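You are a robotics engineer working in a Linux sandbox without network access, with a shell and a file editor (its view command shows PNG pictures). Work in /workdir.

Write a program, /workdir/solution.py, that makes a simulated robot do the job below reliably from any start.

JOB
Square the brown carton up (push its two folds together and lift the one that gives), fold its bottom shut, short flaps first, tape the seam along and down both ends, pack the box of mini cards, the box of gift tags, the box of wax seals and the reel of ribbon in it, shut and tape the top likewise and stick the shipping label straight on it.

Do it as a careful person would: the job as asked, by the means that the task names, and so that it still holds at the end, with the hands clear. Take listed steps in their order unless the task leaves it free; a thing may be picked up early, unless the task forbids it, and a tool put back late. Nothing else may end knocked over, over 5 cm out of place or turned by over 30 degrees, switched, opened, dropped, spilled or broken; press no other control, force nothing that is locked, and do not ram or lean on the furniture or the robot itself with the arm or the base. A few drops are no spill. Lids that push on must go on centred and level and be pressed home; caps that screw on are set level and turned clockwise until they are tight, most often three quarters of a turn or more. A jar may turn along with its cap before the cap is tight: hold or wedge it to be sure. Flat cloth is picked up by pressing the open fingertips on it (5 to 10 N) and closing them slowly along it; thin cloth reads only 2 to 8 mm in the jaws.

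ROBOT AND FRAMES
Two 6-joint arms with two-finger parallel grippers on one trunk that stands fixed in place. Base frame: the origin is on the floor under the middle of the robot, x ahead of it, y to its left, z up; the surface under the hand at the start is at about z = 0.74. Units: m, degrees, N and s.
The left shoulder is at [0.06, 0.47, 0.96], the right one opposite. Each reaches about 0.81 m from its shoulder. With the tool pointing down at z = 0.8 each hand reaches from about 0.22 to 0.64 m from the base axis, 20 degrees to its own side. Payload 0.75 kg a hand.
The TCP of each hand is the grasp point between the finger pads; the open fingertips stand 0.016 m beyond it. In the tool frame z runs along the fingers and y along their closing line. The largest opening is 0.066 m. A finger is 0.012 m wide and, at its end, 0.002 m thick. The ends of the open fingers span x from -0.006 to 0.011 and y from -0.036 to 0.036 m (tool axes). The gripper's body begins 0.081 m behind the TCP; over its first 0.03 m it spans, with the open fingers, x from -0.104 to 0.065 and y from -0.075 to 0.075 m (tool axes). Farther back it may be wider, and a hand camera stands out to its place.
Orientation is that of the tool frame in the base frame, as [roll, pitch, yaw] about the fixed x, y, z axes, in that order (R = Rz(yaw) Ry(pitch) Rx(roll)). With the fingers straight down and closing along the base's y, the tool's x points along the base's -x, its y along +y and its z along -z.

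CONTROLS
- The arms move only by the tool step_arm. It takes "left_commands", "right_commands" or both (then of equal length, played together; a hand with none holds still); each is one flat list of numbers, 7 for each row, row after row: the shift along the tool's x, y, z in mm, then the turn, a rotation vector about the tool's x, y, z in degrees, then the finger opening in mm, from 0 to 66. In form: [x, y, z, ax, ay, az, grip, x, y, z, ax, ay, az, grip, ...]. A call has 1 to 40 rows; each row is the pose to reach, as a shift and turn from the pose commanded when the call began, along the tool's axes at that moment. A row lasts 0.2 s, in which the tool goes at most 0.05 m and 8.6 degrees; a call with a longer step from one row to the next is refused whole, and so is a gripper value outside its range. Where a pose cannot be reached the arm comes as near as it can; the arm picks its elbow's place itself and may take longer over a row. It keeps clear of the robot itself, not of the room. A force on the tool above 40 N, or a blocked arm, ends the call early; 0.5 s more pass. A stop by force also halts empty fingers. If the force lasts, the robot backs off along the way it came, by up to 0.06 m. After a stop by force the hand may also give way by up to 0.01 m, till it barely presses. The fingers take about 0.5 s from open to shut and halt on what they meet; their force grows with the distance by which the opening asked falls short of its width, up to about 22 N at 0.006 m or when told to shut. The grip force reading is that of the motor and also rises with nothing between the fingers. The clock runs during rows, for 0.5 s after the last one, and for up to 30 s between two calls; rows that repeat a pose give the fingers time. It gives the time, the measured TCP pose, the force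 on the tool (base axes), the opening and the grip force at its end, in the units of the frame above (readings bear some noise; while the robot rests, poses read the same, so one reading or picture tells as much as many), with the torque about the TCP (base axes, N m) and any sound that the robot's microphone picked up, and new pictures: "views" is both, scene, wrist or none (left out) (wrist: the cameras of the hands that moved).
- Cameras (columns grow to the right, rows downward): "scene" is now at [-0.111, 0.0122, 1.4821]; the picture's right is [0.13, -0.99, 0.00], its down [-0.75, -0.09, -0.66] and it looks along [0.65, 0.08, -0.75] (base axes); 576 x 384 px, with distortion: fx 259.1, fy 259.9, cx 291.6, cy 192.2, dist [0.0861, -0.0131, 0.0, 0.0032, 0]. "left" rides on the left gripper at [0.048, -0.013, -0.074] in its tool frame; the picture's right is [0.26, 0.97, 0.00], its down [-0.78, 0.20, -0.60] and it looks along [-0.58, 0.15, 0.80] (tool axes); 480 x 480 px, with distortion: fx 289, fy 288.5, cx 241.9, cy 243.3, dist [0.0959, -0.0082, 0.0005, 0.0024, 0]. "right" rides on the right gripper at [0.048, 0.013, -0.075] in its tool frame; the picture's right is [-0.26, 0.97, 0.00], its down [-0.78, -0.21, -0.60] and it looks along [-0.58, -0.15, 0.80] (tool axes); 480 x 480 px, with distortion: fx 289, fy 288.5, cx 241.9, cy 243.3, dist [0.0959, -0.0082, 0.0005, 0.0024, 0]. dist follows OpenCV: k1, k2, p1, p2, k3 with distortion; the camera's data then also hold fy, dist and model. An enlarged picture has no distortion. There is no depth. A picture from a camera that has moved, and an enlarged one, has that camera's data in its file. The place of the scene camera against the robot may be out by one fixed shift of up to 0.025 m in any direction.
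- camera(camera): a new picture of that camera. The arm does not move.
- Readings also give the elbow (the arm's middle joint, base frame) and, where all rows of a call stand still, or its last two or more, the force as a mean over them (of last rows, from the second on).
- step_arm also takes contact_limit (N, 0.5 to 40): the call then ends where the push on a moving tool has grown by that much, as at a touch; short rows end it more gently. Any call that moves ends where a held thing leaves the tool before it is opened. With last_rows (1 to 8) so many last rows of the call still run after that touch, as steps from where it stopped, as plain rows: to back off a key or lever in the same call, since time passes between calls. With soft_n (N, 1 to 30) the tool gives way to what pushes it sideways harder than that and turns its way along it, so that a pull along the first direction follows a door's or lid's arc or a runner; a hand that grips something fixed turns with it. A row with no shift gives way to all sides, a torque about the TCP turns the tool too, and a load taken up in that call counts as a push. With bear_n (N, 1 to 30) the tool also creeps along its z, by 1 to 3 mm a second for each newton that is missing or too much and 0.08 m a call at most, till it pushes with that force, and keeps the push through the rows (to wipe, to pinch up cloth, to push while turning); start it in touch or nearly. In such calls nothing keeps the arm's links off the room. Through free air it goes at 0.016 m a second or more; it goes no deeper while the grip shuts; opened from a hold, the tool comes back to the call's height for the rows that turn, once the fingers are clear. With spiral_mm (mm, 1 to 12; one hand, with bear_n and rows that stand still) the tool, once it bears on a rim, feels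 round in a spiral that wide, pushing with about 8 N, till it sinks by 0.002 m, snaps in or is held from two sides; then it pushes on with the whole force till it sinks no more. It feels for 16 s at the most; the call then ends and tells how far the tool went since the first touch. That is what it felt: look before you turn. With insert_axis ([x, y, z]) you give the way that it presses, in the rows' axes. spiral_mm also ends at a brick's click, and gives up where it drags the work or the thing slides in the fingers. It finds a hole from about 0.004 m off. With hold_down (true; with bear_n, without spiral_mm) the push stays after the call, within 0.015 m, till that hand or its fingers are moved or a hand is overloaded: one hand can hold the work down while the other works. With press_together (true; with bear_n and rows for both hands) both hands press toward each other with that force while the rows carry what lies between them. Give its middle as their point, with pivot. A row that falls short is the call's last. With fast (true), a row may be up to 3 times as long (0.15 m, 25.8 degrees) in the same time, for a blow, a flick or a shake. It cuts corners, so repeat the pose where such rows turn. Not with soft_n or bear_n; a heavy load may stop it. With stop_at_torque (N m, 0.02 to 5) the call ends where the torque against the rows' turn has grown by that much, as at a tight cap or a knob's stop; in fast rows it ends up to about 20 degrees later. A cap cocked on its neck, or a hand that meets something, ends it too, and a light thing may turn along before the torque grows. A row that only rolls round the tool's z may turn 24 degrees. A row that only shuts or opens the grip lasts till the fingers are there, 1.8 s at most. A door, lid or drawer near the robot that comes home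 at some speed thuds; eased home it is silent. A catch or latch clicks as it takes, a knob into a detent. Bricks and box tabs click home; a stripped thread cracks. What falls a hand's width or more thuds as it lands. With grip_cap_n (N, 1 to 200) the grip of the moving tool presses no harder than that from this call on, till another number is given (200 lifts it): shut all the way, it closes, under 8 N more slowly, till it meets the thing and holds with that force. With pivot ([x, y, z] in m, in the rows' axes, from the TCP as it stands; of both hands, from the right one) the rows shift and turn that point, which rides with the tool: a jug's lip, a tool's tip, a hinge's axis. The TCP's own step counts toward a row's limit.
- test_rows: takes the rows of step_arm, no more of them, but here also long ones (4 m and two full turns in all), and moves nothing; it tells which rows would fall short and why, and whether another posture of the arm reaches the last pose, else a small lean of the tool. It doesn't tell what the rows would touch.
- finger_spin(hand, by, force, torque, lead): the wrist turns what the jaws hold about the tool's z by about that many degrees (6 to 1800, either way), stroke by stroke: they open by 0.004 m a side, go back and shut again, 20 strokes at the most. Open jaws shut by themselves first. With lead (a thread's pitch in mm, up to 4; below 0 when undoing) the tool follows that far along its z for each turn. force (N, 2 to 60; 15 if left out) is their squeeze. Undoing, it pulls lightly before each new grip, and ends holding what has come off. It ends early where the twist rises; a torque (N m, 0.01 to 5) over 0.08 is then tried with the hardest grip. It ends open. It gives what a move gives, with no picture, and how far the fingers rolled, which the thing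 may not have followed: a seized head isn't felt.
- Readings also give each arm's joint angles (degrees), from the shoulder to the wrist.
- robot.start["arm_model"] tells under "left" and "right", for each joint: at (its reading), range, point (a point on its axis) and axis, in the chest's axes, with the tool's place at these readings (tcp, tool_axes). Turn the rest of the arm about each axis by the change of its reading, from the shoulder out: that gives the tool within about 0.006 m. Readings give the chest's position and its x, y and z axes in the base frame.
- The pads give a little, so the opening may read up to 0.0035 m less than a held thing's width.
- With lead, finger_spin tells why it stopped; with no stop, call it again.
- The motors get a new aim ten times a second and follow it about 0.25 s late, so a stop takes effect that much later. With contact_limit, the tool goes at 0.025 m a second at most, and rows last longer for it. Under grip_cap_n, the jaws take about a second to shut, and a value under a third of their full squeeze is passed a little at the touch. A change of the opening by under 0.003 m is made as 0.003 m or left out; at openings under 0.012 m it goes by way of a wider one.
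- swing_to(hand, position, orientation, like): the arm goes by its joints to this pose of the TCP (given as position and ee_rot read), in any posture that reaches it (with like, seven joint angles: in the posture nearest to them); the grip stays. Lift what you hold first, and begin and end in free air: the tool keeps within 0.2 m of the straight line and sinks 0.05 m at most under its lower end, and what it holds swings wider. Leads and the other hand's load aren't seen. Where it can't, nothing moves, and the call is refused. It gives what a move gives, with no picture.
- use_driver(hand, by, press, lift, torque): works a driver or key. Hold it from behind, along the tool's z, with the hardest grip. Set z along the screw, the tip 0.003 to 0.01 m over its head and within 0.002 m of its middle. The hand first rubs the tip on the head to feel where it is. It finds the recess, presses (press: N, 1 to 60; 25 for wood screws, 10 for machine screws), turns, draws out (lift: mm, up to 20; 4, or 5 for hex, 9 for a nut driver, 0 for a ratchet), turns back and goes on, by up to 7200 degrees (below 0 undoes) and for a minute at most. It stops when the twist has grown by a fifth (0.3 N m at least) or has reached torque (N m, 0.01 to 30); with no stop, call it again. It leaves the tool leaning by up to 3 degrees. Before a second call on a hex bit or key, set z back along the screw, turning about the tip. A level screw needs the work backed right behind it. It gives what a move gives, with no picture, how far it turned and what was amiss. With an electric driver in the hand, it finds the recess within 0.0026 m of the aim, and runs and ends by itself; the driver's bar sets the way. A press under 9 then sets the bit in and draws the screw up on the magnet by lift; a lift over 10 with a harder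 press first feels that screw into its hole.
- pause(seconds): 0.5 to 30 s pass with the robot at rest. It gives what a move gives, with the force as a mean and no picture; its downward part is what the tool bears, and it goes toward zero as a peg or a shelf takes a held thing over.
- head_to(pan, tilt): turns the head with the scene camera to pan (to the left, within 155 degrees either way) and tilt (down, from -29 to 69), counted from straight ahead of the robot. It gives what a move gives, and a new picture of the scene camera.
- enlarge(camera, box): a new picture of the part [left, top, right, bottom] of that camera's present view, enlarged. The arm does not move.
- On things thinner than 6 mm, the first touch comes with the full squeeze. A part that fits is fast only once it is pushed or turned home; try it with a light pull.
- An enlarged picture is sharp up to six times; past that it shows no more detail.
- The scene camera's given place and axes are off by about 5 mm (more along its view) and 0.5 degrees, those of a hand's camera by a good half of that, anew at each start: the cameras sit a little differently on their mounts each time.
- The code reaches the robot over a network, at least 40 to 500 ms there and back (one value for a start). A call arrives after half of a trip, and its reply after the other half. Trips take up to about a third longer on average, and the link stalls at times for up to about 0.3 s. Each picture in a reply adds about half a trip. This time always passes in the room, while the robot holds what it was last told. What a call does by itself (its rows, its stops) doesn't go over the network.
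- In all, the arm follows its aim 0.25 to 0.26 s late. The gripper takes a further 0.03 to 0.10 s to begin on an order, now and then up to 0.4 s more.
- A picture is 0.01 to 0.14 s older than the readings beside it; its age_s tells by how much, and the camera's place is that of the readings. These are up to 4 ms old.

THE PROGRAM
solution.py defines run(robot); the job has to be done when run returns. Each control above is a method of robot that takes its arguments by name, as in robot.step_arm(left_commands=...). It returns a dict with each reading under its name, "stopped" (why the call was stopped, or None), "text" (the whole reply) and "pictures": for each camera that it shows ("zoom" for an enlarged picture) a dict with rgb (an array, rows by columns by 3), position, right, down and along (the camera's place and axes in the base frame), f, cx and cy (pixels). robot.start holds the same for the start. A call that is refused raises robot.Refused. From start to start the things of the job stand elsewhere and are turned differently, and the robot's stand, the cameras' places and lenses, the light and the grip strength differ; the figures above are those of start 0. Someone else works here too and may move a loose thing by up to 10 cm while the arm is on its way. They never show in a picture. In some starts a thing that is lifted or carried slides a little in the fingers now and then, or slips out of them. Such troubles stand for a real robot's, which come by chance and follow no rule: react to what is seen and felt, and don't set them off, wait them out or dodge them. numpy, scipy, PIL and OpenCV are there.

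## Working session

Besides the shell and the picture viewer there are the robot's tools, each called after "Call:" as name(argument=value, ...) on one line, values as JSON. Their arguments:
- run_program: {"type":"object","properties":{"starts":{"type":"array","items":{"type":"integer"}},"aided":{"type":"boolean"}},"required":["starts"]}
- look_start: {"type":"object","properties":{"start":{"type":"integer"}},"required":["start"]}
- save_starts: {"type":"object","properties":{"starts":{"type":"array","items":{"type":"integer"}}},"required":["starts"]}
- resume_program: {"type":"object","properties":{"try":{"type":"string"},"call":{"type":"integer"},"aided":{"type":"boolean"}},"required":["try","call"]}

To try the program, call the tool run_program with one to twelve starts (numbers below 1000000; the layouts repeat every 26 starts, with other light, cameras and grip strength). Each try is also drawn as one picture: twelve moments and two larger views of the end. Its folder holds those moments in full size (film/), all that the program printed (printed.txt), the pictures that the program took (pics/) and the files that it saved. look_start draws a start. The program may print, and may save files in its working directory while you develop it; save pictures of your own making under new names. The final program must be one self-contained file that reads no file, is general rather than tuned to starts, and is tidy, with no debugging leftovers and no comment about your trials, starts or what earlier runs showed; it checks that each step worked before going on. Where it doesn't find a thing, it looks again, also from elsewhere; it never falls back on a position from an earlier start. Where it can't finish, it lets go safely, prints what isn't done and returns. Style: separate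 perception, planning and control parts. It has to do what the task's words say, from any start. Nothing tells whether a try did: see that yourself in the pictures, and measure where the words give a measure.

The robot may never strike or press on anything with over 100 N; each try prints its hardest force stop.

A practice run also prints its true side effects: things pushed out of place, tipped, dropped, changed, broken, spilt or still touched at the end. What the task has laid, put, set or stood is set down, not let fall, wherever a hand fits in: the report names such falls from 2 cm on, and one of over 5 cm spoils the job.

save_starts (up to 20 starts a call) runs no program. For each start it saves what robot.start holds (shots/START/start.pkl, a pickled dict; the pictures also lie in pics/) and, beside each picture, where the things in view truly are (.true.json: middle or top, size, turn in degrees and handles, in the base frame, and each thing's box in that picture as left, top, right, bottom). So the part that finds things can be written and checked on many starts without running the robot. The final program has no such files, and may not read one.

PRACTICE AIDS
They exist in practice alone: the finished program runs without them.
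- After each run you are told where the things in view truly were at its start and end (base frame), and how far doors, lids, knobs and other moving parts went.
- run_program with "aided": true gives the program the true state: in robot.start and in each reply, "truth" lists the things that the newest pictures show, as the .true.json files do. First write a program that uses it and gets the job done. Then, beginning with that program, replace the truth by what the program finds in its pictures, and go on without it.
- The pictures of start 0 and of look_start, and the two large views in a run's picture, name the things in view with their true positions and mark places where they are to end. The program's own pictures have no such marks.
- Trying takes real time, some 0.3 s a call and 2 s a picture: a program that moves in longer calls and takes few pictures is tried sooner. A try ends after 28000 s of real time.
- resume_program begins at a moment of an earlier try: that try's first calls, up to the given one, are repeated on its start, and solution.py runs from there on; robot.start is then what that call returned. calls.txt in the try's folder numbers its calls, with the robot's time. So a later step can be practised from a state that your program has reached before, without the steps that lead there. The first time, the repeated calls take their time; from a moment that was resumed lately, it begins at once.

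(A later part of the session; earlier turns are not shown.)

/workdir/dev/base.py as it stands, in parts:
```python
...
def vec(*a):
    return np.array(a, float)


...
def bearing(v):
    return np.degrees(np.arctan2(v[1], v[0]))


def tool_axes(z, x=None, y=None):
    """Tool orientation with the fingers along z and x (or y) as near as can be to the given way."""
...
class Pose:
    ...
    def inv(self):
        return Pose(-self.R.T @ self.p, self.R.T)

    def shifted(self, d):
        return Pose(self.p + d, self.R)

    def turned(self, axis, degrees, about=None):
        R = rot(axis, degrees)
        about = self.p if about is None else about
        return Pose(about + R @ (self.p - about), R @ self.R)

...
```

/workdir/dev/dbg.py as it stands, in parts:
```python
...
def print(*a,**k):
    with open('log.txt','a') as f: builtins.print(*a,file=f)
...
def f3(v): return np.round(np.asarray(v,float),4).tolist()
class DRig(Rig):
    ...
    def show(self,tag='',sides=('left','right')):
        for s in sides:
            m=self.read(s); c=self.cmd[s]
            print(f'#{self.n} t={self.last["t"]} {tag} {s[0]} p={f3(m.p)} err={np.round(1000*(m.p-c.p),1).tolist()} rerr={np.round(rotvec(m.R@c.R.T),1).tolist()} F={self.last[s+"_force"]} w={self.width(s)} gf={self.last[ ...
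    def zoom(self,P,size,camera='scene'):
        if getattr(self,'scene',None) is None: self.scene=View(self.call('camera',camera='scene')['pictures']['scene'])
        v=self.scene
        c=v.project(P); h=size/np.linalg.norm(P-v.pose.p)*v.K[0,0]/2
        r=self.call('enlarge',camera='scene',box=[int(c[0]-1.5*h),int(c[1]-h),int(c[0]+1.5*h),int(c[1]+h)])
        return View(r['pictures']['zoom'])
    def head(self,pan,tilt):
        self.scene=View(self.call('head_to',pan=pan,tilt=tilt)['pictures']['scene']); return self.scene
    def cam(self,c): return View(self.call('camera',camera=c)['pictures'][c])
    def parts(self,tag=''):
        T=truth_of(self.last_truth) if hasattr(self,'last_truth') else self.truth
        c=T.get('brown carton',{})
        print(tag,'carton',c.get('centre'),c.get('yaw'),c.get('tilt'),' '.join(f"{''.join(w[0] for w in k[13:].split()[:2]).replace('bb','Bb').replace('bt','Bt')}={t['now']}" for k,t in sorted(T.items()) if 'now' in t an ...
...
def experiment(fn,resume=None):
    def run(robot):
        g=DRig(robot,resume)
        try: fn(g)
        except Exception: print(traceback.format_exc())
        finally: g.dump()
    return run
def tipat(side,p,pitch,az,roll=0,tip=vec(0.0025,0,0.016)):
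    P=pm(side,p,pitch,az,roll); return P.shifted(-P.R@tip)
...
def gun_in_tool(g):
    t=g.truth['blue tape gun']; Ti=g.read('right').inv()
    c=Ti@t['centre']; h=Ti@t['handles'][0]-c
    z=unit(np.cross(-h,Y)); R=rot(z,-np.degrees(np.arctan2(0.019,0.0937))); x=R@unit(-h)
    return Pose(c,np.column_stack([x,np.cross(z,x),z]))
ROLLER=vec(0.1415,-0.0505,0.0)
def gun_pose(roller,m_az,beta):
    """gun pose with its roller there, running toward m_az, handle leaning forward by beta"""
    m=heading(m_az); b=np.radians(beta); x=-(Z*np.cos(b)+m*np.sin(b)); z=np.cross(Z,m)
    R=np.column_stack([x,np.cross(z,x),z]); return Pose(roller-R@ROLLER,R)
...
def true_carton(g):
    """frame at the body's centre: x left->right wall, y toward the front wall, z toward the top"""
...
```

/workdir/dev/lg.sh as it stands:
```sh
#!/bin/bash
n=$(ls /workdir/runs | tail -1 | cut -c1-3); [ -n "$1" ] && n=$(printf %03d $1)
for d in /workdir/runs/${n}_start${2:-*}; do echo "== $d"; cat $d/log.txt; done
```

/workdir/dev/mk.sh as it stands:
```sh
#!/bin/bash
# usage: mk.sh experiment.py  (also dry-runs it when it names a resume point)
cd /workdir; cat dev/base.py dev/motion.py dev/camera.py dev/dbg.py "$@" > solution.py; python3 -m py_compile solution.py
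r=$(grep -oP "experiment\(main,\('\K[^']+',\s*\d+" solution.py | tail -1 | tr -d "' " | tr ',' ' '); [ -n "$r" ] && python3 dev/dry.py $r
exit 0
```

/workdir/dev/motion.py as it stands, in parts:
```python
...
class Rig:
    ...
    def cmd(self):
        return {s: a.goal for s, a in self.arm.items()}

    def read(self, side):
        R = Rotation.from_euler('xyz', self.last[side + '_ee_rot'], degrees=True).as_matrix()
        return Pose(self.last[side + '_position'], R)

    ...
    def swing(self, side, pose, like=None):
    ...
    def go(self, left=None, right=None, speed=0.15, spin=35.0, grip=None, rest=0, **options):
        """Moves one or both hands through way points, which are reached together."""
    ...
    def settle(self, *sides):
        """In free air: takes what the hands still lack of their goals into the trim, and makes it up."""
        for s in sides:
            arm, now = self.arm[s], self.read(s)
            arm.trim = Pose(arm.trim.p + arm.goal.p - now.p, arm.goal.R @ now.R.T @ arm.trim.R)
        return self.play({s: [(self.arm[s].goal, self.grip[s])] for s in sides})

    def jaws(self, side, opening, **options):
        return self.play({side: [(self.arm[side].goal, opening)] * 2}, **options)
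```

View /workdir/out/m.png

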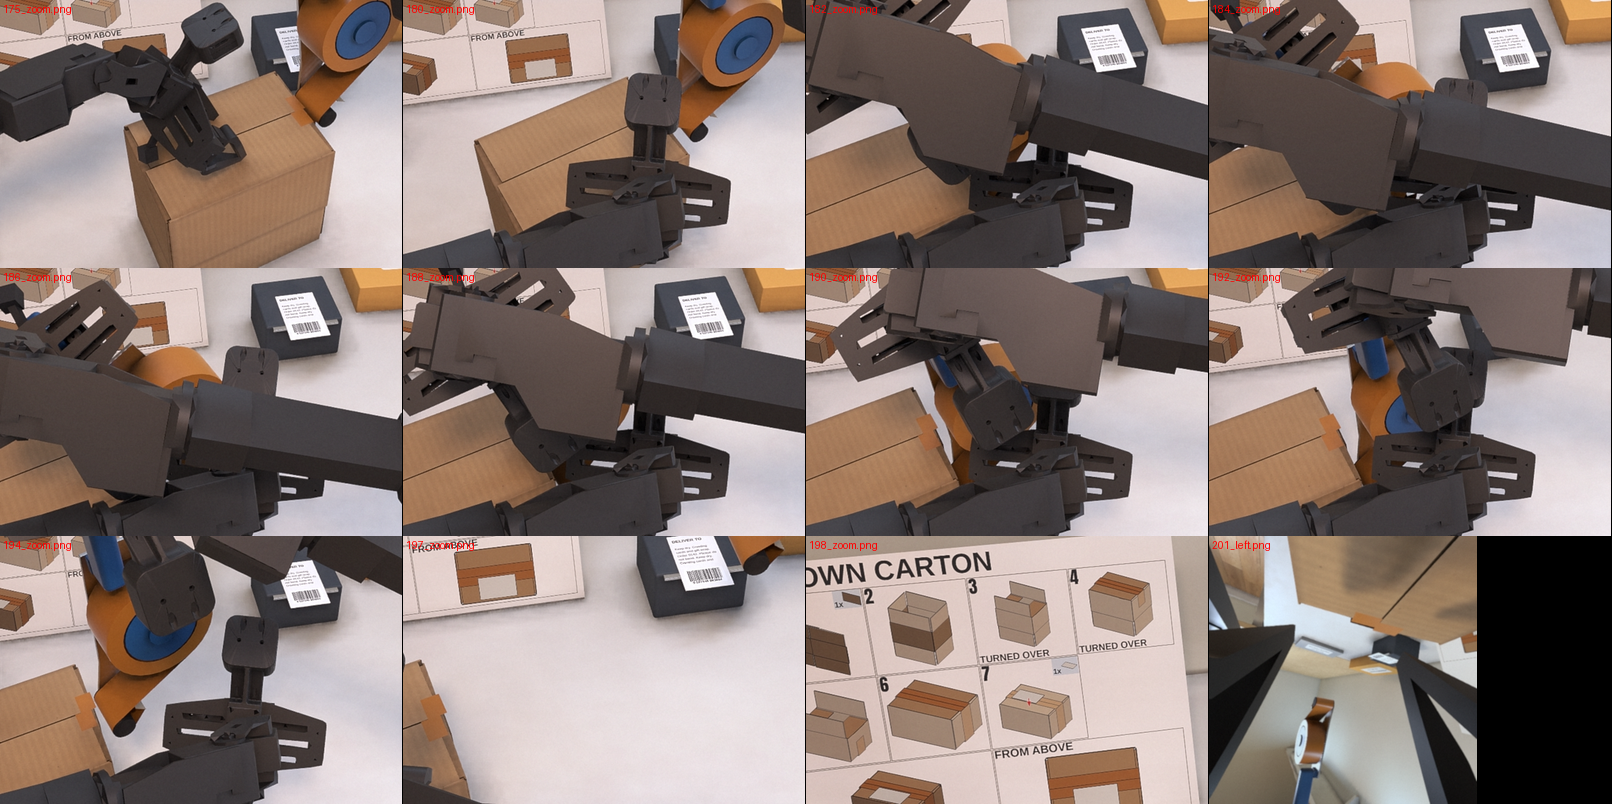

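```bash
cd /workdir
cat > exp/e28.py <<'E'
def main(g):
    g.head(-12,42)
    C,w=true_carton(g); ex,ey,_=C.R.T; m=-ex; az=bearing(m)
    g.go(left=g.cmd['left'].shifted(-0.05*m),right=g.cmd['right'].shifted(-0.04*m),speed=0.03); g.cam('scene')
    C,w=true_carton(g); print(C,w); ex,ey,_=C.R.T; m=-ex; az=bearing(m)
    GT=Pose(vec(-0.0842,0.0105,0.0644),tool_axes(vec(-0.652,0,-0.758),x=vec(-0.756,-0.075,0.651)))
    top=C.p+0.053*Z
    L=lambda s,h: tipat('left',top+s*m+h*Z,50,az+180)
    def look(tag,size=0.3,pic=True):
        if pic: g.zoom(top+0.02*Z+0.03*m,size)
        g.show(tag,['right'])
        C2,_=true_carton(g)
        G=g.read('right')@gun_in_tool(g); r=G@ROLLER-(C2.p+0.053*Z)
        print('   roller s,lat,h',f3([r@m,r@ey,r[2]]),'beta',round(np.degrees(np.arcsin(-G.R[:,0]@m)),1),'side',round(np.degrees(np.arcsin(G.R[2,2])),1),'carton moved',f3(C2.p-C.p))
    def T(s,h,beta=3): return gun_pose(top+s*m+h*Z+0.0*ey,az,beta)@GT.inv()
    g.go(right=T(-0.135,-0.04),speed=0.05); g.settle('right')
    g.go(right=T(-0.083,-0.04),speed=0.04,rest=1)
    g.go(right=[T(-0.083,-0.005),T(-0.098,0.015),T(-0.098,0.028)],speed=0.04,rest=2); look('above')
    g.go(right=[T(-0.088,0.025),T(-0.088,0.0)],speed=0.04,rest=1)
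    g.go(right=T(-0.06,0.0),speed=0.04); look('over')
    g.go(left=[L(0.0,0.04),L(0.1,0.04)],speed=0.08,grip=0)
    L2=lambda s,l,h: tipat('left',top+s*m+l*ey+h*Z,40,az-180+40)
    g.go(left=[L2(0.10,0.12,0.04),L2(0.02,0.12,0.04),L2(0.02,0.055,0.03)]); g.settle('left')
    g.go(left=L2(0.02,0.055,-0.008),speed=0.05); g.show('hold2',['left']); look('hold2')
    g.go(right=[T(0.03,0.002),T(0.09,0.002,25)],speed=0.04,spin=12); look('end')
    g.go(right=[T(0.112,0.002,27),T(0.124,-0.012,27),T(0.095,-0.018,27)],speed=0.03); look('edge')
    g.go(right=T(0.088,-0.055,27),speed=0.03); look('down')
    for b in (18,10,3):
        r=g.go(right=T(0.092,-0.052,b),speed=0.03,spin=10); look(f'tilt {b}')
        if 'snap' in r['text']: break
    g.go(right=[T(0.14,-0.045,b),T(0.15,0.05,3)],speed=0.05); look('away')
    L=g.cmd['left']; R=g.cmd['right']
    g.go(right=R.shifted(0.05*Z-0.3*m).turned(Z,-25),speed=0.1)
    g.go(left=[L.shifted(0.03*Z),L.shifted(0.05*Z+0.05*ey),L.shifted(0.1*Z+0.05*ey+0.2*m)],speed=0.1)
    g.zoom(top,0.25); g.parts()
    g.swing('left',tipat('left',top+0.2*m+0.0*Z,35,az+180)); g.jaws('left',66); g.cam('left')
run=experiment(main,('034_start16',165))
E
dev/mk.sh exp/e28.py
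```

```text
dry ok
```

Call:
resume_program(try="034_start16", call=165, aided=true)

```text
start 16: the program ran to its end; ended at 291 s after 36 calls; force stops 1, the hardest at 40 N; side effects: order gun is still touched; picture: runs/041_start16/film.png
truly, at the start (base frame, m): brown carton middle [0.44, 0.0, 0.741], turned -90.0 degrees; box of mini cards middle [0.299, 0.243, 0.757], turned -88.0 degrees; brown carton inside top [0.395, 0.0, 0.813], turned -90.0 degrees; box of gift tags middle [0.345, 0.384, 0.754], turned -103.0 degrees; box of wax seals middle [0.606, 0.231, 0.755], turned -131.0 degrees; reel of ribbon middle [0.492, 0.278, 0.754], turned -41.0 degrees; shipping label middle [0.648, -0.27, 0.815], turned -90.0 degrees; brown carton back bottom flap middle [0.355, -0.14, 0.75], turned to 0.0 degrees (shut 90.0, open 0.0); brown carton front bottom flap middle [0.355, 0.0, 0.741], turned to 0.0 degrees (shut 90.0, open 0.0); brown carton back wall middle [0.44, -0.14, 0.75], turned to 178.0 degrees (shut 90.0, open 0.0); brown carton left bottom flap middle [0.358, 0.03, 0.747], turned to 0.0 degrees (shut 90.0, open 0.0); brown carton left wall middle [0.44, 0.03, 0.747], turned to 2.0 degrees (shut 90.0, open 0.0); brown carton back top flap middle [0.525, -0.14, 0.75], turned to 0.0 degrees (shut 90.0, open 0.0); brown carton front top flap middle [0.525, 0.0, 0.741], turned to 0.0 degrees (shut 90.0, open 0.0); brown carton left top flap middle [0.522, 0.03, 0.747], turned to 0.0 degrees (shut 90.0, open 0.0); blue tape gun middle [0.474, -0.416, 0.769], turned 10.0 degrees
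truly, at the end (base frame, m): brown carton middle [0.345, -0.186, 0.86], turned -71.0 degrees; box of mini cards middle [0.299, 0.243, 0.757], turned -88.0 degrees; brown carton inside top [0.413, -0.163, 0.905], turned -71.0 degrees; box of gift tags middle [0.345, 0.384, 0.754], turned -103.0 degrees; box of wax seals middle [0.606, 0.231, 0.755], turned -131.0 degrees; reel of ribbon middle [0.493, 0.297, 0.754], turned -41.0 degrees; shipping label middle [0.648, -0.27, 0.815], turned -90.0 degrees; brown carton left wall middle [0.381, -0.069, 0.86], turned to 87.2 degrees (shut 90.0, open 0.0); blue tape gun middle [0.445, -0.361, 1.081], turned -164.0 degrees; brown carton left bottom flap middle [0.391, -0.103, 0.903], turned to 95.9 degrees (shut 90.0, open 0.0); brown carton left top flap middle [0.382, -0.07, 0.778], turned to 0.9 degrees (shut 90.0, open 0.0); brown carton front bottom flap middle [0.379, -0.174, 0.91], turned to 90.4 degrees (shut 90.0, open 0.0); brown carton back bottom flap middle [0.449, -0.157, 0.91], turned to 90.3 degrees (shut 90.0, open 0.0); brown carton back wall middle [0.483, -0.146, 0.86], turned to 92.8 degrees (shut 90.0, open 0.0); brown carton front top flap middle [0.35, -0.184, 0.775], turned to 7.4 degrees (shut 90.0, open 0.0); brown carton back top flap middle [0.483, -0.146, 0.775], turned to 0.8 degrees (shut 90.0, open 0.0)
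truly, parts that move: brown carton back bottom flap turns from 90 (shut) to 0 (open) degrees: 0 at the start, 0 to 90.4 on the way, 90.3 at the end; brown carton front bottom flap turns from 90 (shut) to 0 (open) degrees: 0 at the start, 0 to 90.5 on the way, 90.4 at the end; brown carton back wall turns from 90 (shut) to 0 (open) degrees: 178 at the start, 92.8 to 178 on the way, 92.8 at the end; brown carton left bottom flap turns from 90 (shut) to 0 (open) degrees: 0 at the start, 0 to 96 on the way, 95.9 at the end; brown carton left wall turns from 90 (shut) to 0 (open) degrees: 2 at the start, 2 to 87.2 on the way, 87.2 at the end; brown carton back top flap turns from 90 (shut) to 0 (open) degrees: 0 at the start, 0 to 0.8 on the way, 0.8 at the end; brown carton front top flap turns from 90 (shut) to 0 (open) degrees: 0 at the start, -2.3 to 17.7 on the way, 7.4 at the end; brown carton left top flap turns from 90 (shut) to 0 (open) degrees: 0 at the start, 0 to 0.9 on the way, 0.9 at the end
```

```bash
cd /workdir; dev/lg.sh; dev/mm.py 4 0.7 - L12
```

```text
== /workdir/runs/041_start16
P([ 0.4214 -0.1556  0.86  ] z[-0. -0. -1.] x[ 0.289 -0.957  0.   ]) 87.2
#173 t=240.9 above r p=[0.463, -0.2634, 1.1894] err=[1.9, 2.6, 0.8] rerr=[0.1, -0.1, 0.2] F=[-10.0, -9.5, -14.7] w=0.0217 gf=32.8 q=[35, -9, 88, -23, 55, -160]
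   roller s,lat,h [-0.1007, -0.0064, 0.0272] beta 4.2 side -1.0 carton moved [0.0, 0.0, 0.0]
  #174 step_arm stopped=None ['heard: rip']
  #175 step_arm stopped=None ['heard: rip']
#176 t=244.7 over r p=[0.4517, -0.2309, 1.1744] err=[1.6, -1.3, 13.8] rerr=[-0.1, -2.1, 0.6] F=[-6.4, -9.2, -1.9] w=0.0217 gf=32.8 q=[41, -8, 92, -30, 53, -151]
   roller s,lat,h [-0.0663, -0.0066, 0.0111] beta 4.4 side -1.5 carton moved [0.0, 0.0, 0.0]
#180 t=253.3 hold2 l p=[0.3567, -0.1499, 0.9272] err=[2.7, -3.3, 10.0] rerr=[-0.9, -1.1, -0.6] F=[0.5, -2.7, 13.6] w=0.0 gf=25.5 q=[73, 49, 53, -45, 44, 63]
#181 t=253.3 hold2 r p=[0.4514, -0.2295, 1.1743] err=[1.3, 0.1, 13.7] rerr=[0.3, -1.9, 0.4] F=[-4.0, -5.8, 0.8] w=0.0217 gf=32.9 q=[42, -8, 91, -30, 53, -150]
   roller s,lat,h [-0.0619, 0.0013, 0.0108] beta 3.4 side -0.6 carton moved [0.004, 0.002, 0.0]
  #182 step_arm stopped=None ['heard: rip, rip, rip, rip']
#183 t=260.7 end r p=[0.3806, 0.0012, 1.1608] err=[1.1, -2.9, 9.1] rerr=[-1.0, -1.9, 0.7] F=[-6.7, -24.7, -8.4] w=0.0218 gf=33.2 q=[73, 38, 30, -56, 92, -152]
   roller s,lat,h [0.0693, 0.0015, 0.0096] beta 28.6 side 0.3 carton moved [0.001, 0.001, 0.0]
  #184 step_arm stopped=None ['heard: rip']
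#185 t=264.6 edge r p=[0.3722, 0.0157, 1.1437] err=[-3.4, -1.0, 14.7] rerr=[-0.9, -2.1, 1.3] F=[7.2, 28.0, 14.8] w=0.0233 gf=32.7 q=[74, 41, 29, -57, 93, -151]
   roller s,lat,h [0.0542, -0.0005, 0.0094] beta 36.7 side -0.8 carton moved [0.001, 0.001, 0.0]
  #186 step_arm stopped=None ['heard: rip']
#187 t=266.9 down r p=[0.3784, 0.0084, 1.1096] err=[0.7, -1.6, 17.6] rerr=[-3.9, -2.4, 2.7] F=[7.4, 25.0, 13.8] w=0.0265 gf=32.7 q=[73, 36, 46, -58, 86, -145]
   roller s,lat,h [0.0032, 0.0221, 0.0095] beta 49.2 side 6.1 carton moved [-0.004, -0.001, 0.0]
#189 t=269.2 tilt 18 r p=[0.3878, -0.0228, 1.1216] err=[0.4, -0.6, 16.5] rerr=[-3.4, -2.7, 2.4] F=[6.5, 19.9, 14.2] w=0.0274 gf=32.6 q=[70, 25, 60, -53, 78, -138]
   roller s,lat,h [0.0003, 0.0245, 0.0074] beta 40.8 side 10.6 carton moved [-0.022, -0.006, -0.0014]
#191 t=271.4 tilt 10 r p=[0.3989, -0.0555, 1.1227] err=[1.6, -0.4, 13.6] rerr=[-3.1, -2.4, 2.5] F=[7.9, 17.1, 11.2] w=0.0274 gf=32.9 q=[66, 16, 72, -49, 69, -133]
   roller s,lat,h [-0.0038, 0.0691, 0.0084] beta 33.1 side 21.8 carton moved [-0.022, -0.006, -0.0007]
#193 t=273.5 tilt 3 r p=[0.4074, -0.0859, 1.1278] err=[1.3, -1.8, 19.2] rerr=[-2.3, -3.1, 2.4] F=[8.2, 13.7, 13.0] w=0.0268 gf=32.5 q=[62, 8, 81, -45, 60, -130]
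   roller s,lat,h [-0.0039, 0.0843, 0.0082] beta 25.4 side 26.1 carton moved [-0.0231, -0.007, -0.0001]
  #194 step_arm stopped=stopped in row 11 (right hand): the force on the tool passed its limit at 40 N (the readin ['heard: snap']
#195 t=276.5 away r p=[0.41, -0.0442, 1.138] err=[0.0, 0.0, 0.0] rerr=[0.0, 0.0, 0.0] F=[4.5, 4.8, 3.0] w=0.0282 gf=33.3 q=[64, 21, 60, -43, 74, -138]
   roller s,lat,h [0.0053, 0.0705, 0.0222] beta 32.4 side 22.5 carton moved [-0.01, -0.002, 0.0007]
 carton [0.345, -0.186, 0.86] -71.0 90 Bb=90.3 bw=92.8 fb=90.4 lb=95.9 lw=87.2 rb=92.1 rw=87.2
wall 137 s, sim 291.0
/workdir/runs/041_start16 12 (1612, 804)
```

View /workdir/out/m.png

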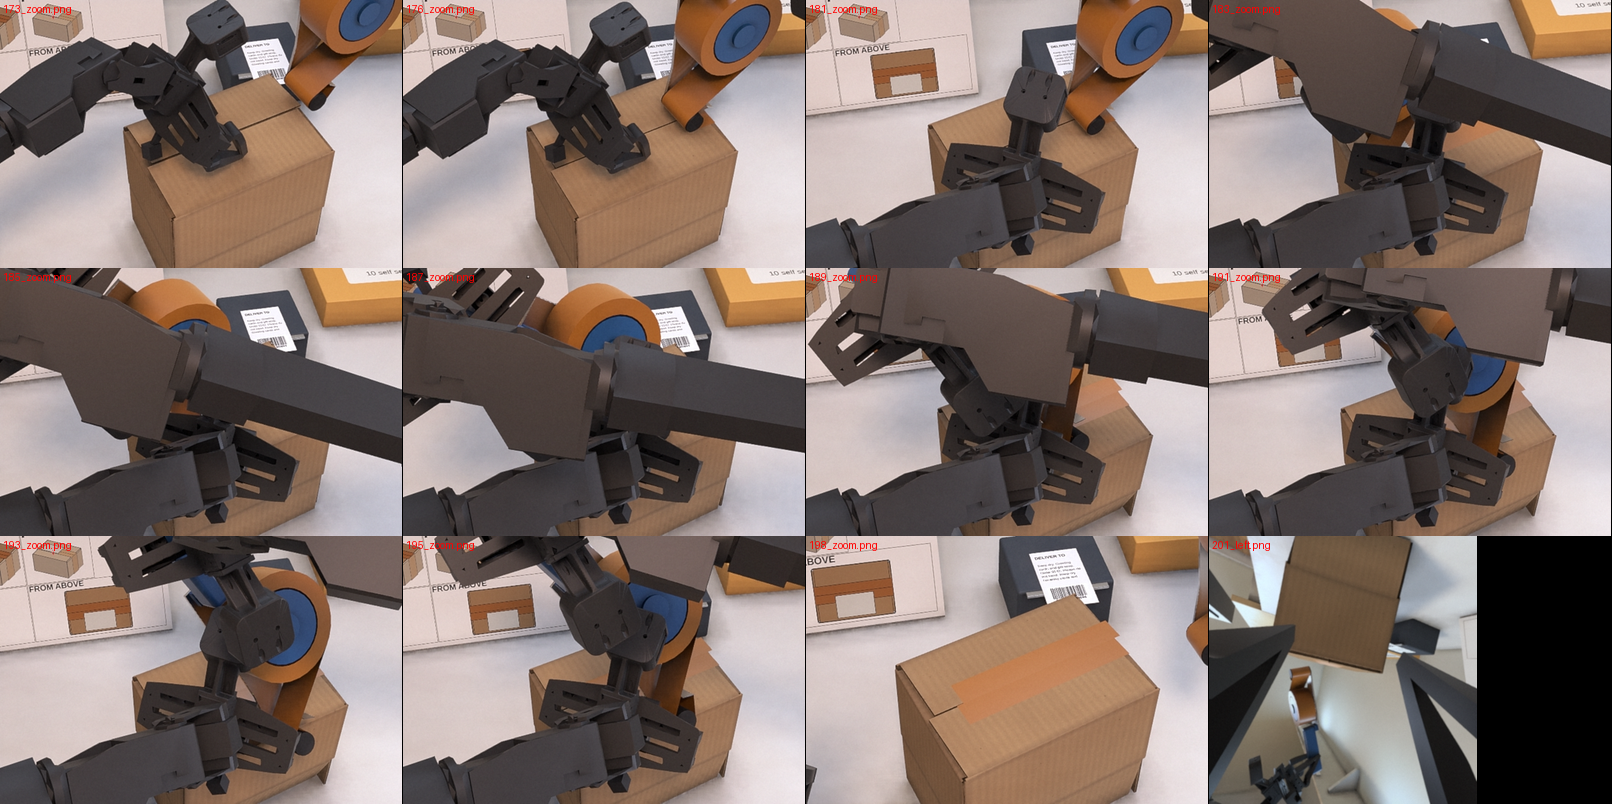

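```bash
cd /workdir
cat > exp/e29.py <<'E'
def main(g):
    g.head(-12,42)
    C,w=true_carton(g); print(C,w); ex,ey,_=C.R.T; m=-ex; az=bearing(m)
    GT=Pose(vec(-0.0842,0.0105,0.0644),tool_axes(vec(-0.652,0,-0.758),x=vec(-0.756,-0.075,0.651)))
    top=C.p+0.053*Z
    def look(tag,size=0.3,pic=False):
        g.zoom(top+0.02*Z+0.05*m,size)
        g.show(tag,['right'])
        C2,_=true_carton(g)
        G=g.read('right')@gun_in_tool(g); r=G@ROLLER-(C2.p+0.053*Z)
        print('   roller s,lat,h',f3([r@m,r@ey,r[2]]),'beta',round(np.degrees(np.arcsin(-G.R[:,0]@m)),1),'side',round(np.degrees(np.arcsin(G.R[2,2])),1),'carton moved',f3(C2.p-C.p))
    def T(s,h,beta=3): return gun_pose(top+s*m+h*Z+0.0*ey,az,beta)@GT.inv()
    g.go(right=[T(-0.05,0.004),T(0.10,0.004)],speed=0.04); look('end')
    g.go(right=[T(0.125,0.010),T(0.138,0.008)],speed=0.04); look('past')
    g.go(right=T(0.136,0.0,24),speed=0.03,spin=12); look('lean')
    g.go(right=[T(0.13,-0.015,24),T(0.115,-0.025,24),T(0.09,-0.025,24)],speed=0.03,rest=1); look('wall')
    g.go(right=T(0.088,-0.055,24),speed=0.03); look('down')
    for b in (16,8,0):
        r=g.go(right=T(0.092,-0.052,b),speed=0.03,spin=10); look(f'tilt {b}')
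        if 'snap' in r['text']: break
    g.go(right=[T(0.14,-0.045,b),T(0.15,0.05,3)],speed=0.05); look('away')
    L=g.cmd['left']; R=g.cmd['right']
    g.go(right=R.shifted(0.05*Z-0.3*m).turned(Z,-25),speed=0.1)
    g.go(left=[L.shifted(0.03*Z),L.shifted(0.05*Z+0.05*ey),L.shifted(0.1*Z+0.05*ey+0.2*m)],speed=0.1)
    g.zoom(top,0.25); g.parts()
    g.swing('left',tipat('left',top+0.2*m+0.0*Z,35,az+180)); g.jaws('left',66); g.cam('left')
run=experiment(main,('041_start16',181))
E
dev/mk.sh exp/e29.py
```

```text
dry ok
```

Call:
resume_program(try="041_start16", call=181, aided=true)

```text
start 16: the program ran to its end; ended at 296 s after 25 calls; force stops 0; side effects: order gun is still touched; picture: runs/042_start16/film.png
truly, at the start (base frame, m): brown carton middle [0.44, 0.0, 0.741], turned -90.0 degrees; box of mini cards middle [0.299, 0.243, 0.757], turned -88.0 degrees; brown carton inside top [0.395, 0.0, 0.813], turned -90.0 degrees; box of gift tags middle [0.345, 0.384, 0.754], turned -103.0 degrees; box of wax seals middle [0.606, 0.231, 0.755], turned -131.0 degrees; reel of ribbon middle [0.492, 0.278, 0.754], turned -41.0 degrees; shipping label middle [0.648, -0.27, 0.815], turned -90.0 degrees; brown carton back bottom flap middle [0.355, -0.14, 0.75], turned to 0.0 degrees (shut 90.0, open 0.0); brown carton front bottom flap middle [0.355, 0.0, 0.741], turned to 0.0 degrees (shut 90.0, open 0.0); brown carton back wall middle [0.44, -0.14, 0.75], turned to 178.0 degrees (shut 90.0, open 0.0); brown carton left bottom flap middle [0.358, 0.03, 0.747], turned to 0.0 degrees (shut 90.0, open 0.0); brown carton left wall middle [0.44, 0.03, 0.747], turned to 2.0 degrees (shut 90.0, open 0.0); brown carton back top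 flap middle [0.525, -0.14, 0.75], turned to 0.0 degrees (shut 90.0, open 0.0); brown carton front top flap middle [0.525, 0.0, 0.741], turned to 0.0 degrees (shut 90.0, open 0.0); brown carton left top flap middle [0.522, 0.03, 0.747], turned to 0.0 degrees (shut 90.0, open 0.0); blue tape gun middle [0.474, -0.416, 0.769], turned 10.0 degrees
truly, at the end (base frame, m): brown carton middle [0.351, -0.173, 0.86], turned -73.0 degrees; box of mini cards middle [0.299, 0.243, 0.757], turned -88.0 degrees; brown carton inside top [0.419, -0.152, 0.905], turned -73.0 degrees; box of gift tags middle [0.345, 0.384, 0.754], turned -103.0 degrees; box of wax seals middle [0.606, 0.231, 0.755], turned -131.0 degrees; reel of ribbon middle [0.493, 0.297, 0.754], turned -41.0 degrees; shipping label middle [0.648, -0.27, 0.815], turned -90.0 degrees; brown carton left wall middle [0.391, -0.058, 0.86], turned to 87.2 degrees (shut 90.0, open 0.0); blue tape gun middle [0.468, -0.334, 1.156], turned -137.0 degrees; brown carton left bottom flap middle [0.4, -0.092, 0.901], turned to 99.0 degrees (shut 90.0, open 0.0); brown carton left top flap middle [0.391, -0.058, 0.778], turned to -0.0 degrees (shut 90.0, open 0.0); brown carton front bottom flap middle [0.385, -0.163, 0.91], turned to 90.5 degrees (shut 90.0, open 0.0); brown carton back bottom flap middle [0.456, -0.148, 0.91], turned to 90.2 degrees (shut 90.0, open 0.0); brown carton back wall middle [0.49, -0.138, 0.86], turned to 92.8 degrees (shut 90.0, open 0.0); brown carton front top flap middle [0.352, -0.173, 0.775], turned to 2.0 degrees (shut 90.0, open 0.0); brown carton back top flap middle [0.49, -0.138, 0.775], turned to -0.7 degrees (shut 90.0, open 0.0)
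truly, parts that move: brown carton back bottom flap turns from 90 (shut) to 0 (open) degrees: 0 at the start, 0 to 90.4 on the way, 90.2 at the end; brown carton front bottom flap turns from 90 (shut) to 0 (open) degrees: 0 at the start, 0 to 90.6 on the way, 90.5 at the end; brown carton back wall turns from 90 (shut) to 0 (open) degrees: 178 at the start, 92.8 to 178 on the way, 92.8 at the end; brown carton left bottom flap turns from 90 (shut) to 0 (open) degrees: 0 at the start, 0 to 100.8 on the way, 99 at the end; brown carton left wall turns from 90 (shut) to 0 (open) degrees: 2 at the start, 2 to 87.3 on the way, 87.2 at the end; brown carton back top flap turns from 90 (shut) to 0 (open) degrees: 0 at the start, -0.7 to 0 on the way, -0.7 at the end; brown carton front top flap turns from 90 (shut) to 0 (open) degrees: 0 at the start, -2.3 to 3.9 on the way, 2 at the end; brown carton left top flap turns from 90 (shut) to 0 (open) degrees: 0 at the start, 0 to 0 on the way, -0 at the end
```

```bash
cd /workdir; dev/lg.sh; dev/mm.py 3 0.8 - L3
```

```text
== /workdir/runs/042_start16
P([ 0.4254 -0.1536  0.86  ] z[-0. -0. -1.] x[ 0.289 -0.957  0.   ]) 87.2
  #183 step_arm stopped=None ['heard: rip, rip, rip, rip']
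#184 t=259.7 end r p=[0.4092, -0.0735, 1.1756] err=[1.4, 1.0, 11.0] rerr=[0.4, -1.5, 0.2] F=[-6.0, -14.1, -6.6] w=0.0217 gf=33.3 q=[62, 12, 66, -40, 69, -135]
   roller s,lat,h [0.101, 0.0024, 0.0108] beta 3.4 side 1.3 carton moved [-0.003, -0.001, 0.0]
#186 t=261.8 past r p=[0.3968, -0.0329, 1.166] err=[-0.0, 5.2, -2.6] rerr=[-0.7, -0.3, 0.4] F=[-8.3, -20.0, -16.1] w=0.0216 gf=32.9 q=[66, 20, 56, -40, 75, -135]
   roller s,lat,h [0.1391, 0.009, 0.0013] beta 4.3 side 2.9 carton moved [-0.003, -0.001, 0.0]
  #187 step_arm stopped=None ['heard: snap']
#188 t=265.8 lean r p=[0.3639, 0.0227, 1.1378] err=[-7.5, -23.4, -13.2] rerr=[1.5, -0.8, 0.1] F=[-4.6, -20.3, -9.7] w=0.0217 gf=33.6 q=[75, 41, 29, -54, 93, -146]
   roller s,lat,h [0.1192, 0.0137, -0.022] beta 22.8 side 0.6 carton moved [-0.003, -0.001, 0.0]
#190 t=269.3 wall r p=[0.3747, 0.0085, 1.1416] err=[-10.0, 6.4, 15.6] rerr=[2.9, -1.8, 0.7] F=[4.6, 30.1, 14.8] w=0.0222 gf=33.3 q=[73, 34, 40, -54, 87, -142]
   roller s,lat,h [0.1196, 0.0111, -0.0202] beta 19.0 side 1.4 carton moved [-0.003, -0.001, 0.0]
#192 t=271.4 down r p=[0.3765, 0.0019, 1.1431] err=[-8.7, 1.7, 47.1] rerr=[4.7, -4.1, 1.2] F=[3.4, 24.3, 26.9] w=0.0223 gf=32.7 q=[73, 30, 49, -56, 82, -137]
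   roller s,lat,h [0.1183, 0.0123, -0.0201] beta 18.0 side 1.4 carton moved [-0.003, -0.001, 0.0]
#194 t=273.5 tilt 16 r p=[0.3872, -0.0275, 1.1494] err=[-6.7, 0.9, 42.8] rerr=[3.8, -4.2, 0.7] F=[3.0, 19.6, 24.2] w=0.0223 gf=33.9 q=[70, 21, 61, -52, 75, -132]
   roller s,lat,h [0.1211, 0.0124, -0.0172] beta 10.3 side 2.1 carton moved [-0.004, -0.0019, 0.0]
#196 t=275.7 tilt 8 r p=[0.3987, -0.061, 1.1513] err=[-5.2, 0.4, 42.0] rerr=[4.0, -4.1, 0.6] F=[2.9, 13.5, 22.1] w=0.0223 gf=33.4 q=[65, 12, 73, -48, 66, -127]
   roller s,lat,h [0.1218, 0.0136, -0.0133] beta 2.3 side 2.7 carton moved [-0.004, -0.002, 0.0]
#198 t=277.8 tilt 0 r p=[0.4101, -0.096, 1.1472] err=[-3.8, -1.5, 40.0] rerr=[4.0, -3.8, -0.0] F=[5.1, 10.5, 21.4] w=0.0224 gf=33.5 q=[60, 5, 83, -43, 56, -125]
   roller s,lat,h [0.1235, 0.0131, -0.0086] beta -6.6 side 2.7 carton moved [-0.004, -0.002, 0.0]
#200 t=281.7 away r p=[0.3953, -0.0217, 1.2095] err=[2.0, 4.9, -1.1] rerr=[-0.6, -0.6, 0.3] F=[-8.4, -23.1, -20.5] w=0.0217 gf=32.8 q=[66, 28, 33, -40, 86, -143]
   roller s,lat,h [0.1474, 0.0084, 0.047] beta 5.1 side 4.4 carton moved [-0.007, -0.003, 0.0]
 carton [0.351, -0.173, 0.86] -73.0 90 Bb=90.2 bw=92.8 fb=90.5 lb=99.0 lw=87.2 rb=92.5
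wall 92 s, sim 296.0
/workdir/runs/042_start16 3 (1380, 307)
```

View /workdir/out/m.png

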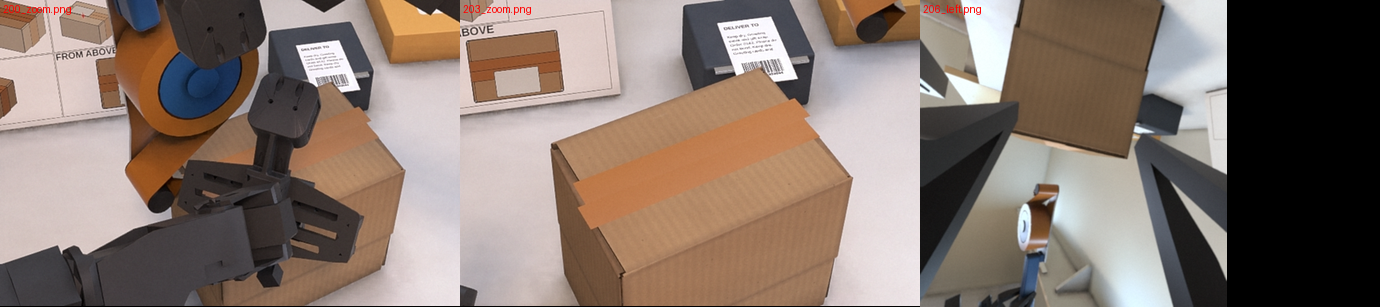

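```bash
cd /workdir
cat > exp/e30.py <<'E'
def main(g):
    g.head(-8,42)
    C,w=true_carton(g); print(C,w); ex,ey,_=C.R.T; m=-ex; az=bearing(m)
    GT=Pose(vec(-0.0842,0.0105,0.0644),tool_axes(vec(-0.652,0,-0.758),x=vec(-0.756,-0.075,0.651)))
    top=C.p+0.053*Z
    def look(tag,size=0.2,pic=False):
        g.zoom(top+0.13*m,size)
        g.show(tag,['right'])
        C2,_=true_carton(g)
        G=g.read('right')@gun_in_tool(g); r=G@ROLLER-(C2.p+0.053*Z)
        print('   roller s,lat,h',f3([r@m,r@ey,r[2]]),'beta',round(np.degrees(np.arcsin(-G.R[:,0]@m)),1),'side',round(np.degrees(np.arcsin(G.R[2,2])),1),'carton moved',f3(C2.p-C.p))
    def T(s,h,beta=3): return gun_pose(top+s*m+h*Z+0.0*ey,az,beta)@GT.inv()
    L=g.cmd['left']
    g.go(left=[L.shifted(0.03*Z),L.shifted(0.03*Z+0.05*ey),L.shifted(0.03*Z+0.05*ey+0.25*m)],speed=0.1)
    g.go(right=[T(0.125,0.014,0),T(0.175,0.016,-3)],speed=0.04); look('past')
    for s,h,b in ((0.172,-0.005,-8),(0.166,-0.02,-12),(0.16,-0.032,-16),(0.155,-0.04,-20)):
        r=g.go(right=T(s,h,b),speed=0.03,spin=10); look(f'tilt {b}')
        if 'snap' in r['text']: break
    g.go(right=[T(0.19,h,b),T(0.19,0.05,b)],speed=0.05); look('away')
    R=g.cmd['right']
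    g.go(right=R.shifted(0.05*Z-0.3*m).turned(Z,-25),speed=0.1); look('clear')
    Lw=lambda s,h: tipat('left',top+s*m+h*Z,35,az+180)
    g.swing('left',Lw(0.2,0.03)); g.cam('left')
    g.go(left=[Lw(0.09,0.03),Lw(0.09,0.0),Lw(0.108,-0.005),Lw(0.10,-0.015),Lw(0.10,-0.05)],speed=0.04); look('wiped')
    g.go(left=Lw(0.22,-0.03),grip=66); look('wiped'); g.cam('left')
run=experiment(main,('042_start16',184))
E
dev/mk.sh exp/e30.py
```

```text
dry ok
```

Call:
resume_program(try="042_start16", call=184, aided=true)

```text
start 16: the program ran to its end; ended at 297 s after 23 calls; force stops 0; side effects: order gun is still touched; picture: runs/043_start16/film.png
truly, at the start (base frame, m): brown carton middle [0.44, 0.0, 0.741], turned -90.0 degrees; box of mini cards middle [0.299, 0.243, 0.757], turned -88.0 degrees; brown carton inside top [0.395, 0.0, 0.813], turned -90.0 degrees; box of gift tags middle [0.345, 0.384, 0.754], turned -103.0 degrees; box of wax seals middle [0.606, 0.231, 0.755], turned -131.0 degrees; reel of ribbon middle [0.492, 0.278, 0.754], turned -41.0 degrees; shipping label middle [0.648, -0.27, 0.815], turned -90.0 degrees; brown carton back bottom flap middle [0.355, -0.14, 0.75], turned to 0.0 degrees (shut 90.0, open 0.0); brown carton front bottom flap middle [0.355, 0.0, 0.741], turned to 0.0 degrees (shut 90.0, open 0.0); brown carton back wall middle [0.44, -0.14, 0.75], turned to 178.0 degrees (shut 90.0, open 0.0); brown carton left bottom flap middle [0.358, 0.03, 0.747], turned to 0.0 degrees (shut 90.0, open 0.0); brown carton left wall middle [0.44, 0.03, 0.747], turned to 2.0 degrees (shut 90.0, open 0.0); brown carton back top flap middle [0.525, -0.14, 0.75], turned to 0.0 degrees (shut 90.0, open 0.0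); brown carton front top flap middle [0.525, 0.0, 0.741], turned to 0.0 degrees (shut 90.0, open 0.0); brown carton left top flap middle [0.522, 0.03, 0.747], turned to 0.0 degrees (shut 90.0, open 0.0); blue tape gun middle [0.474, -0.416, 0.769], turned 10.0 degrees
truly, at the end (base frame, m): brown carton middle [0.356, -0.18, 0.86], turned -73.0 degrees; box of mini cards middle [0.299, 0.243, 0.757], turned -88.0 degrees; brown carton inside top [0.424, -0.159, 0.905], turned -73.0 degrees; box of gift tags middle [0.345, 0.384, 0.754], turned -103.0 degrees; box of wax seals middle [0.606, 0.231, 0.755], turned -131.0 degrees; reel of ribbon middle [0.493, 0.297, 0.754], turned -41.0 degrees; shipping label middle [0.648, -0.27, 0.815], turned -90.0 degrees; blue tape gun middle [0.49, -0.347, 1.132], turned 89.0 degrees; brown carton left wall middle [0.396, -0.065, 0.86], turned to 87.2 degrees (shut 90.0, open 0.0); brown carton left top flap middle [0.396, -0.065, 0.778], turned to -0.0 degrees (shut 90.0, open 0.0); brown carton left bottom flap middle [0.405, -0.099, 0.903], turned to 95.9 degrees (shut 90.0, open 0.0); brown carton front bottom flap middle [0.39, -0.169, 0.91], turned to 90.5 degrees (shut 90.0, open 0.0); brown carton back bottom flap middle [0.461, -0.155, 0.91], turned to 90.3 degrees (shut 90.0, open 0.0); brown carton back wall middle [0.495, -0.145, 0.86], turned to 92.8 degrees (shut 90.0, open 0.0); brown carton front top flap middle [0.356, -0.179, 0.775], turned to 0.6 degrees (shut 90.0, open 0.0); brown carton back top flap middle [0.494, -0.145, 0.775], turned to 1.0 degrees (shut 90.0, open 0.0)
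truly, parts that move: brown carton back bottom flap turns from 90 (shut) to 0 (open) degrees: 0 at the start, 0 to 90.4 on the way, 90.3 at the end; brown carton front bottom flap turns from 90 (shut) to 0 (open) degrees: 0 at the start, 0 to 90.5 on the way, 90.5 at the end; brown carton back wall turns from 90 (shut) to 0 (open) degrees: 178 at the start, 92.8 to 178 on the way, 92.8 at the end; brown carton left bottom flap turns from 90 (shut) to 0 (open) degrees: 0 at the start, 0 to 95.9 on the way, 95.9 at the end; brown carton left wall turns from 90 (shut) to 0 (open) degrees: 2 at the start, 2 to 87.2 on the way, 87.2 at the end; brown carton back top flap turns from 90 (shut) to 0 (open) degrees: 0 at the start, 0 to 1 on the way, 1 at the end; brown carton front top flap turns from 90 (shut) to 0 (open) degrees: 0 at the start, -2 to 0.9 on the way, 0.6 at the end; brown carton left top flap turns from 90 (shut) to 0 (open) degrees: 0 at the start, 0 to 0 on the way, -0 at the end
```

```bash
cd /workdir; dev/lg.sh; dev/mm.py 4 0.7 - L12
```

```text
== /workdir/runs/043_start16
P([ 0.4224 -0.1546  0.86  ] z[-0. -0. -1.] x[ 0.289 -0.957  0.   ]) 87.2
#188 t=267.9 past r p=[0.3924, -0.0256, 1.1713] err=[1.8, 2.8, -1.9] rerr=[-1.0, -0.6, 0.5] F=[-8.4, -19.8, -16.4] w=0.0217 gf=32.9 q=[65, 19, 56, -38, 72, -132]
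   roller s,lat,h [0.1701, 0.0094, 0.0095] beta -0.9 side 2.7 carton moved [-0.001, 0.0, 0.0]
#190 t=270.0 tilt -8 r p=[0.3979, -0.047, 1.1408] err=[0.4, 4.4, -6.6] rerr=[-1.7, -0.2, 0.2] F=[10.1, 20.5, 3.7] w=0.0217 gf=32.8 q=[62, 13, 71, -36, 62, -126]
   roller s,lat,h [0.1705, 0.0149, -0.0159] beta -6.2 side 3.5 carton moved [-0.001, 0.0, 0.0]
#192 t=272.1 tilt -12 r p=[0.4043, -0.0696, 1.1209] err=[0.2, 3.4, -6.3] rerr=[-1.9, -0.1, 0.3] F=[9.8, 17.8, 1.8] w=0.0217 gf=33.5 q=[59, 8, 82, -35, 53, -124]
   roller s,lat,h [0.1631, 0.0135, -0.0305] beta -9.9 side 3.0 carton moved [-0.001, 0.0, 0.0]
#194 t=274.0 tilt -16 r p=[0.4079, -0.0908, 1.1157] err=[-2.6, 3.4, 6.8] rerr=[0.2, -0.8, 0.1] F=[7.8, 15.2, 6.0] w=0.0217 gf=33.4 q=[56, 3, 90, -33, 45, -121]
   roller s,lat,h [0.1686, 0.0122, -0.0251] beta -16.5 side 2.2 carton moved [-0.001, 0.0, 0.0]
#196 t=275.9 tilt -20 r p=[0.4135, -0.1109, 1.1095] err=[-2.9, 3.1, 16.1] rerr=[1.5, -1.4, 0.1] F=[5.6, 11.5, 8.3] w=0.0217 gf=33.5 q=[52, -1, 97, -30, 37, -121]
   roller s,lat,h [0.1697, 0.0118, -0.0178] beta -22.2 side 1.7 carton moved [0.0, 0.0, 0.0]
  #197 step_arm stopped=None ['heard: snap']
#198 t=279.6 away r p=[0.4065, -0.0771, 1.1827] err=[0.2, 3.4, -0.7] rerr=[-1.0, -0.7, 0.8] F=[-9.5, -13.4, -14.6] w=0.0217 gf=32.6 q=[56, 5, 75, -25, 55, -129]
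   roller s,lat,h [0.1956, 0.0154, 0.0506] beta -20.0 side 2.9 carton moved [0.0, 0.0, 0.0]
#200 t=283.9 clear r p=[0.4961, -0.3657, 1.2321] err=[3.0, 2.0, -1.3] rerr=[-0.3, 0.0, 0.6] F=[-7.3, -2.3, -13.0] w=0.0217 gf=32.7 q=[18, -9, 82, -11, 58, -146]
   roller s,lat,h [-0.1123, -0.043, 0.1009] beta -19.5 side 2.3 carton moved [0.0, 0.0, 0.0]
#204 t=294.5 wiped r p=[0.4967, -0.3662, 1.2355] err=[3.6, 1.5, 2.1] rerr=[-0.1, -0.4, 0.6] F=[-4.4, -0.8, -7.9] w=0.0217 gf=33.1 q=[18, -9, 81, -11, 58, -146]
   roller s,lat,h [-0.1054, -0.0444, 0.104] beta -19.3 side 1.7 carton moved [0.003, -0.008, 0.0]
#206 t=296.4 wiped r p=[0.4968, -0.3662, 1.2357] err=[3.7, 1.5, 2.3] rerr=[-0.1, -0.4, 0.6] F=[-2.7, -0.4, -7.1] w=0.0217 gf=32.9 q=[18, -9, 81, -11, 58, -146]
   roller s,lat,h [-0.1054, -0.0444, 0.104] beta -19.3 side 1.7 carton moved [0.003, -0.008, 0.0]
wall 61 s, sim 296.4
/workdir/runs/043_start16 12 (1612, 804)
```

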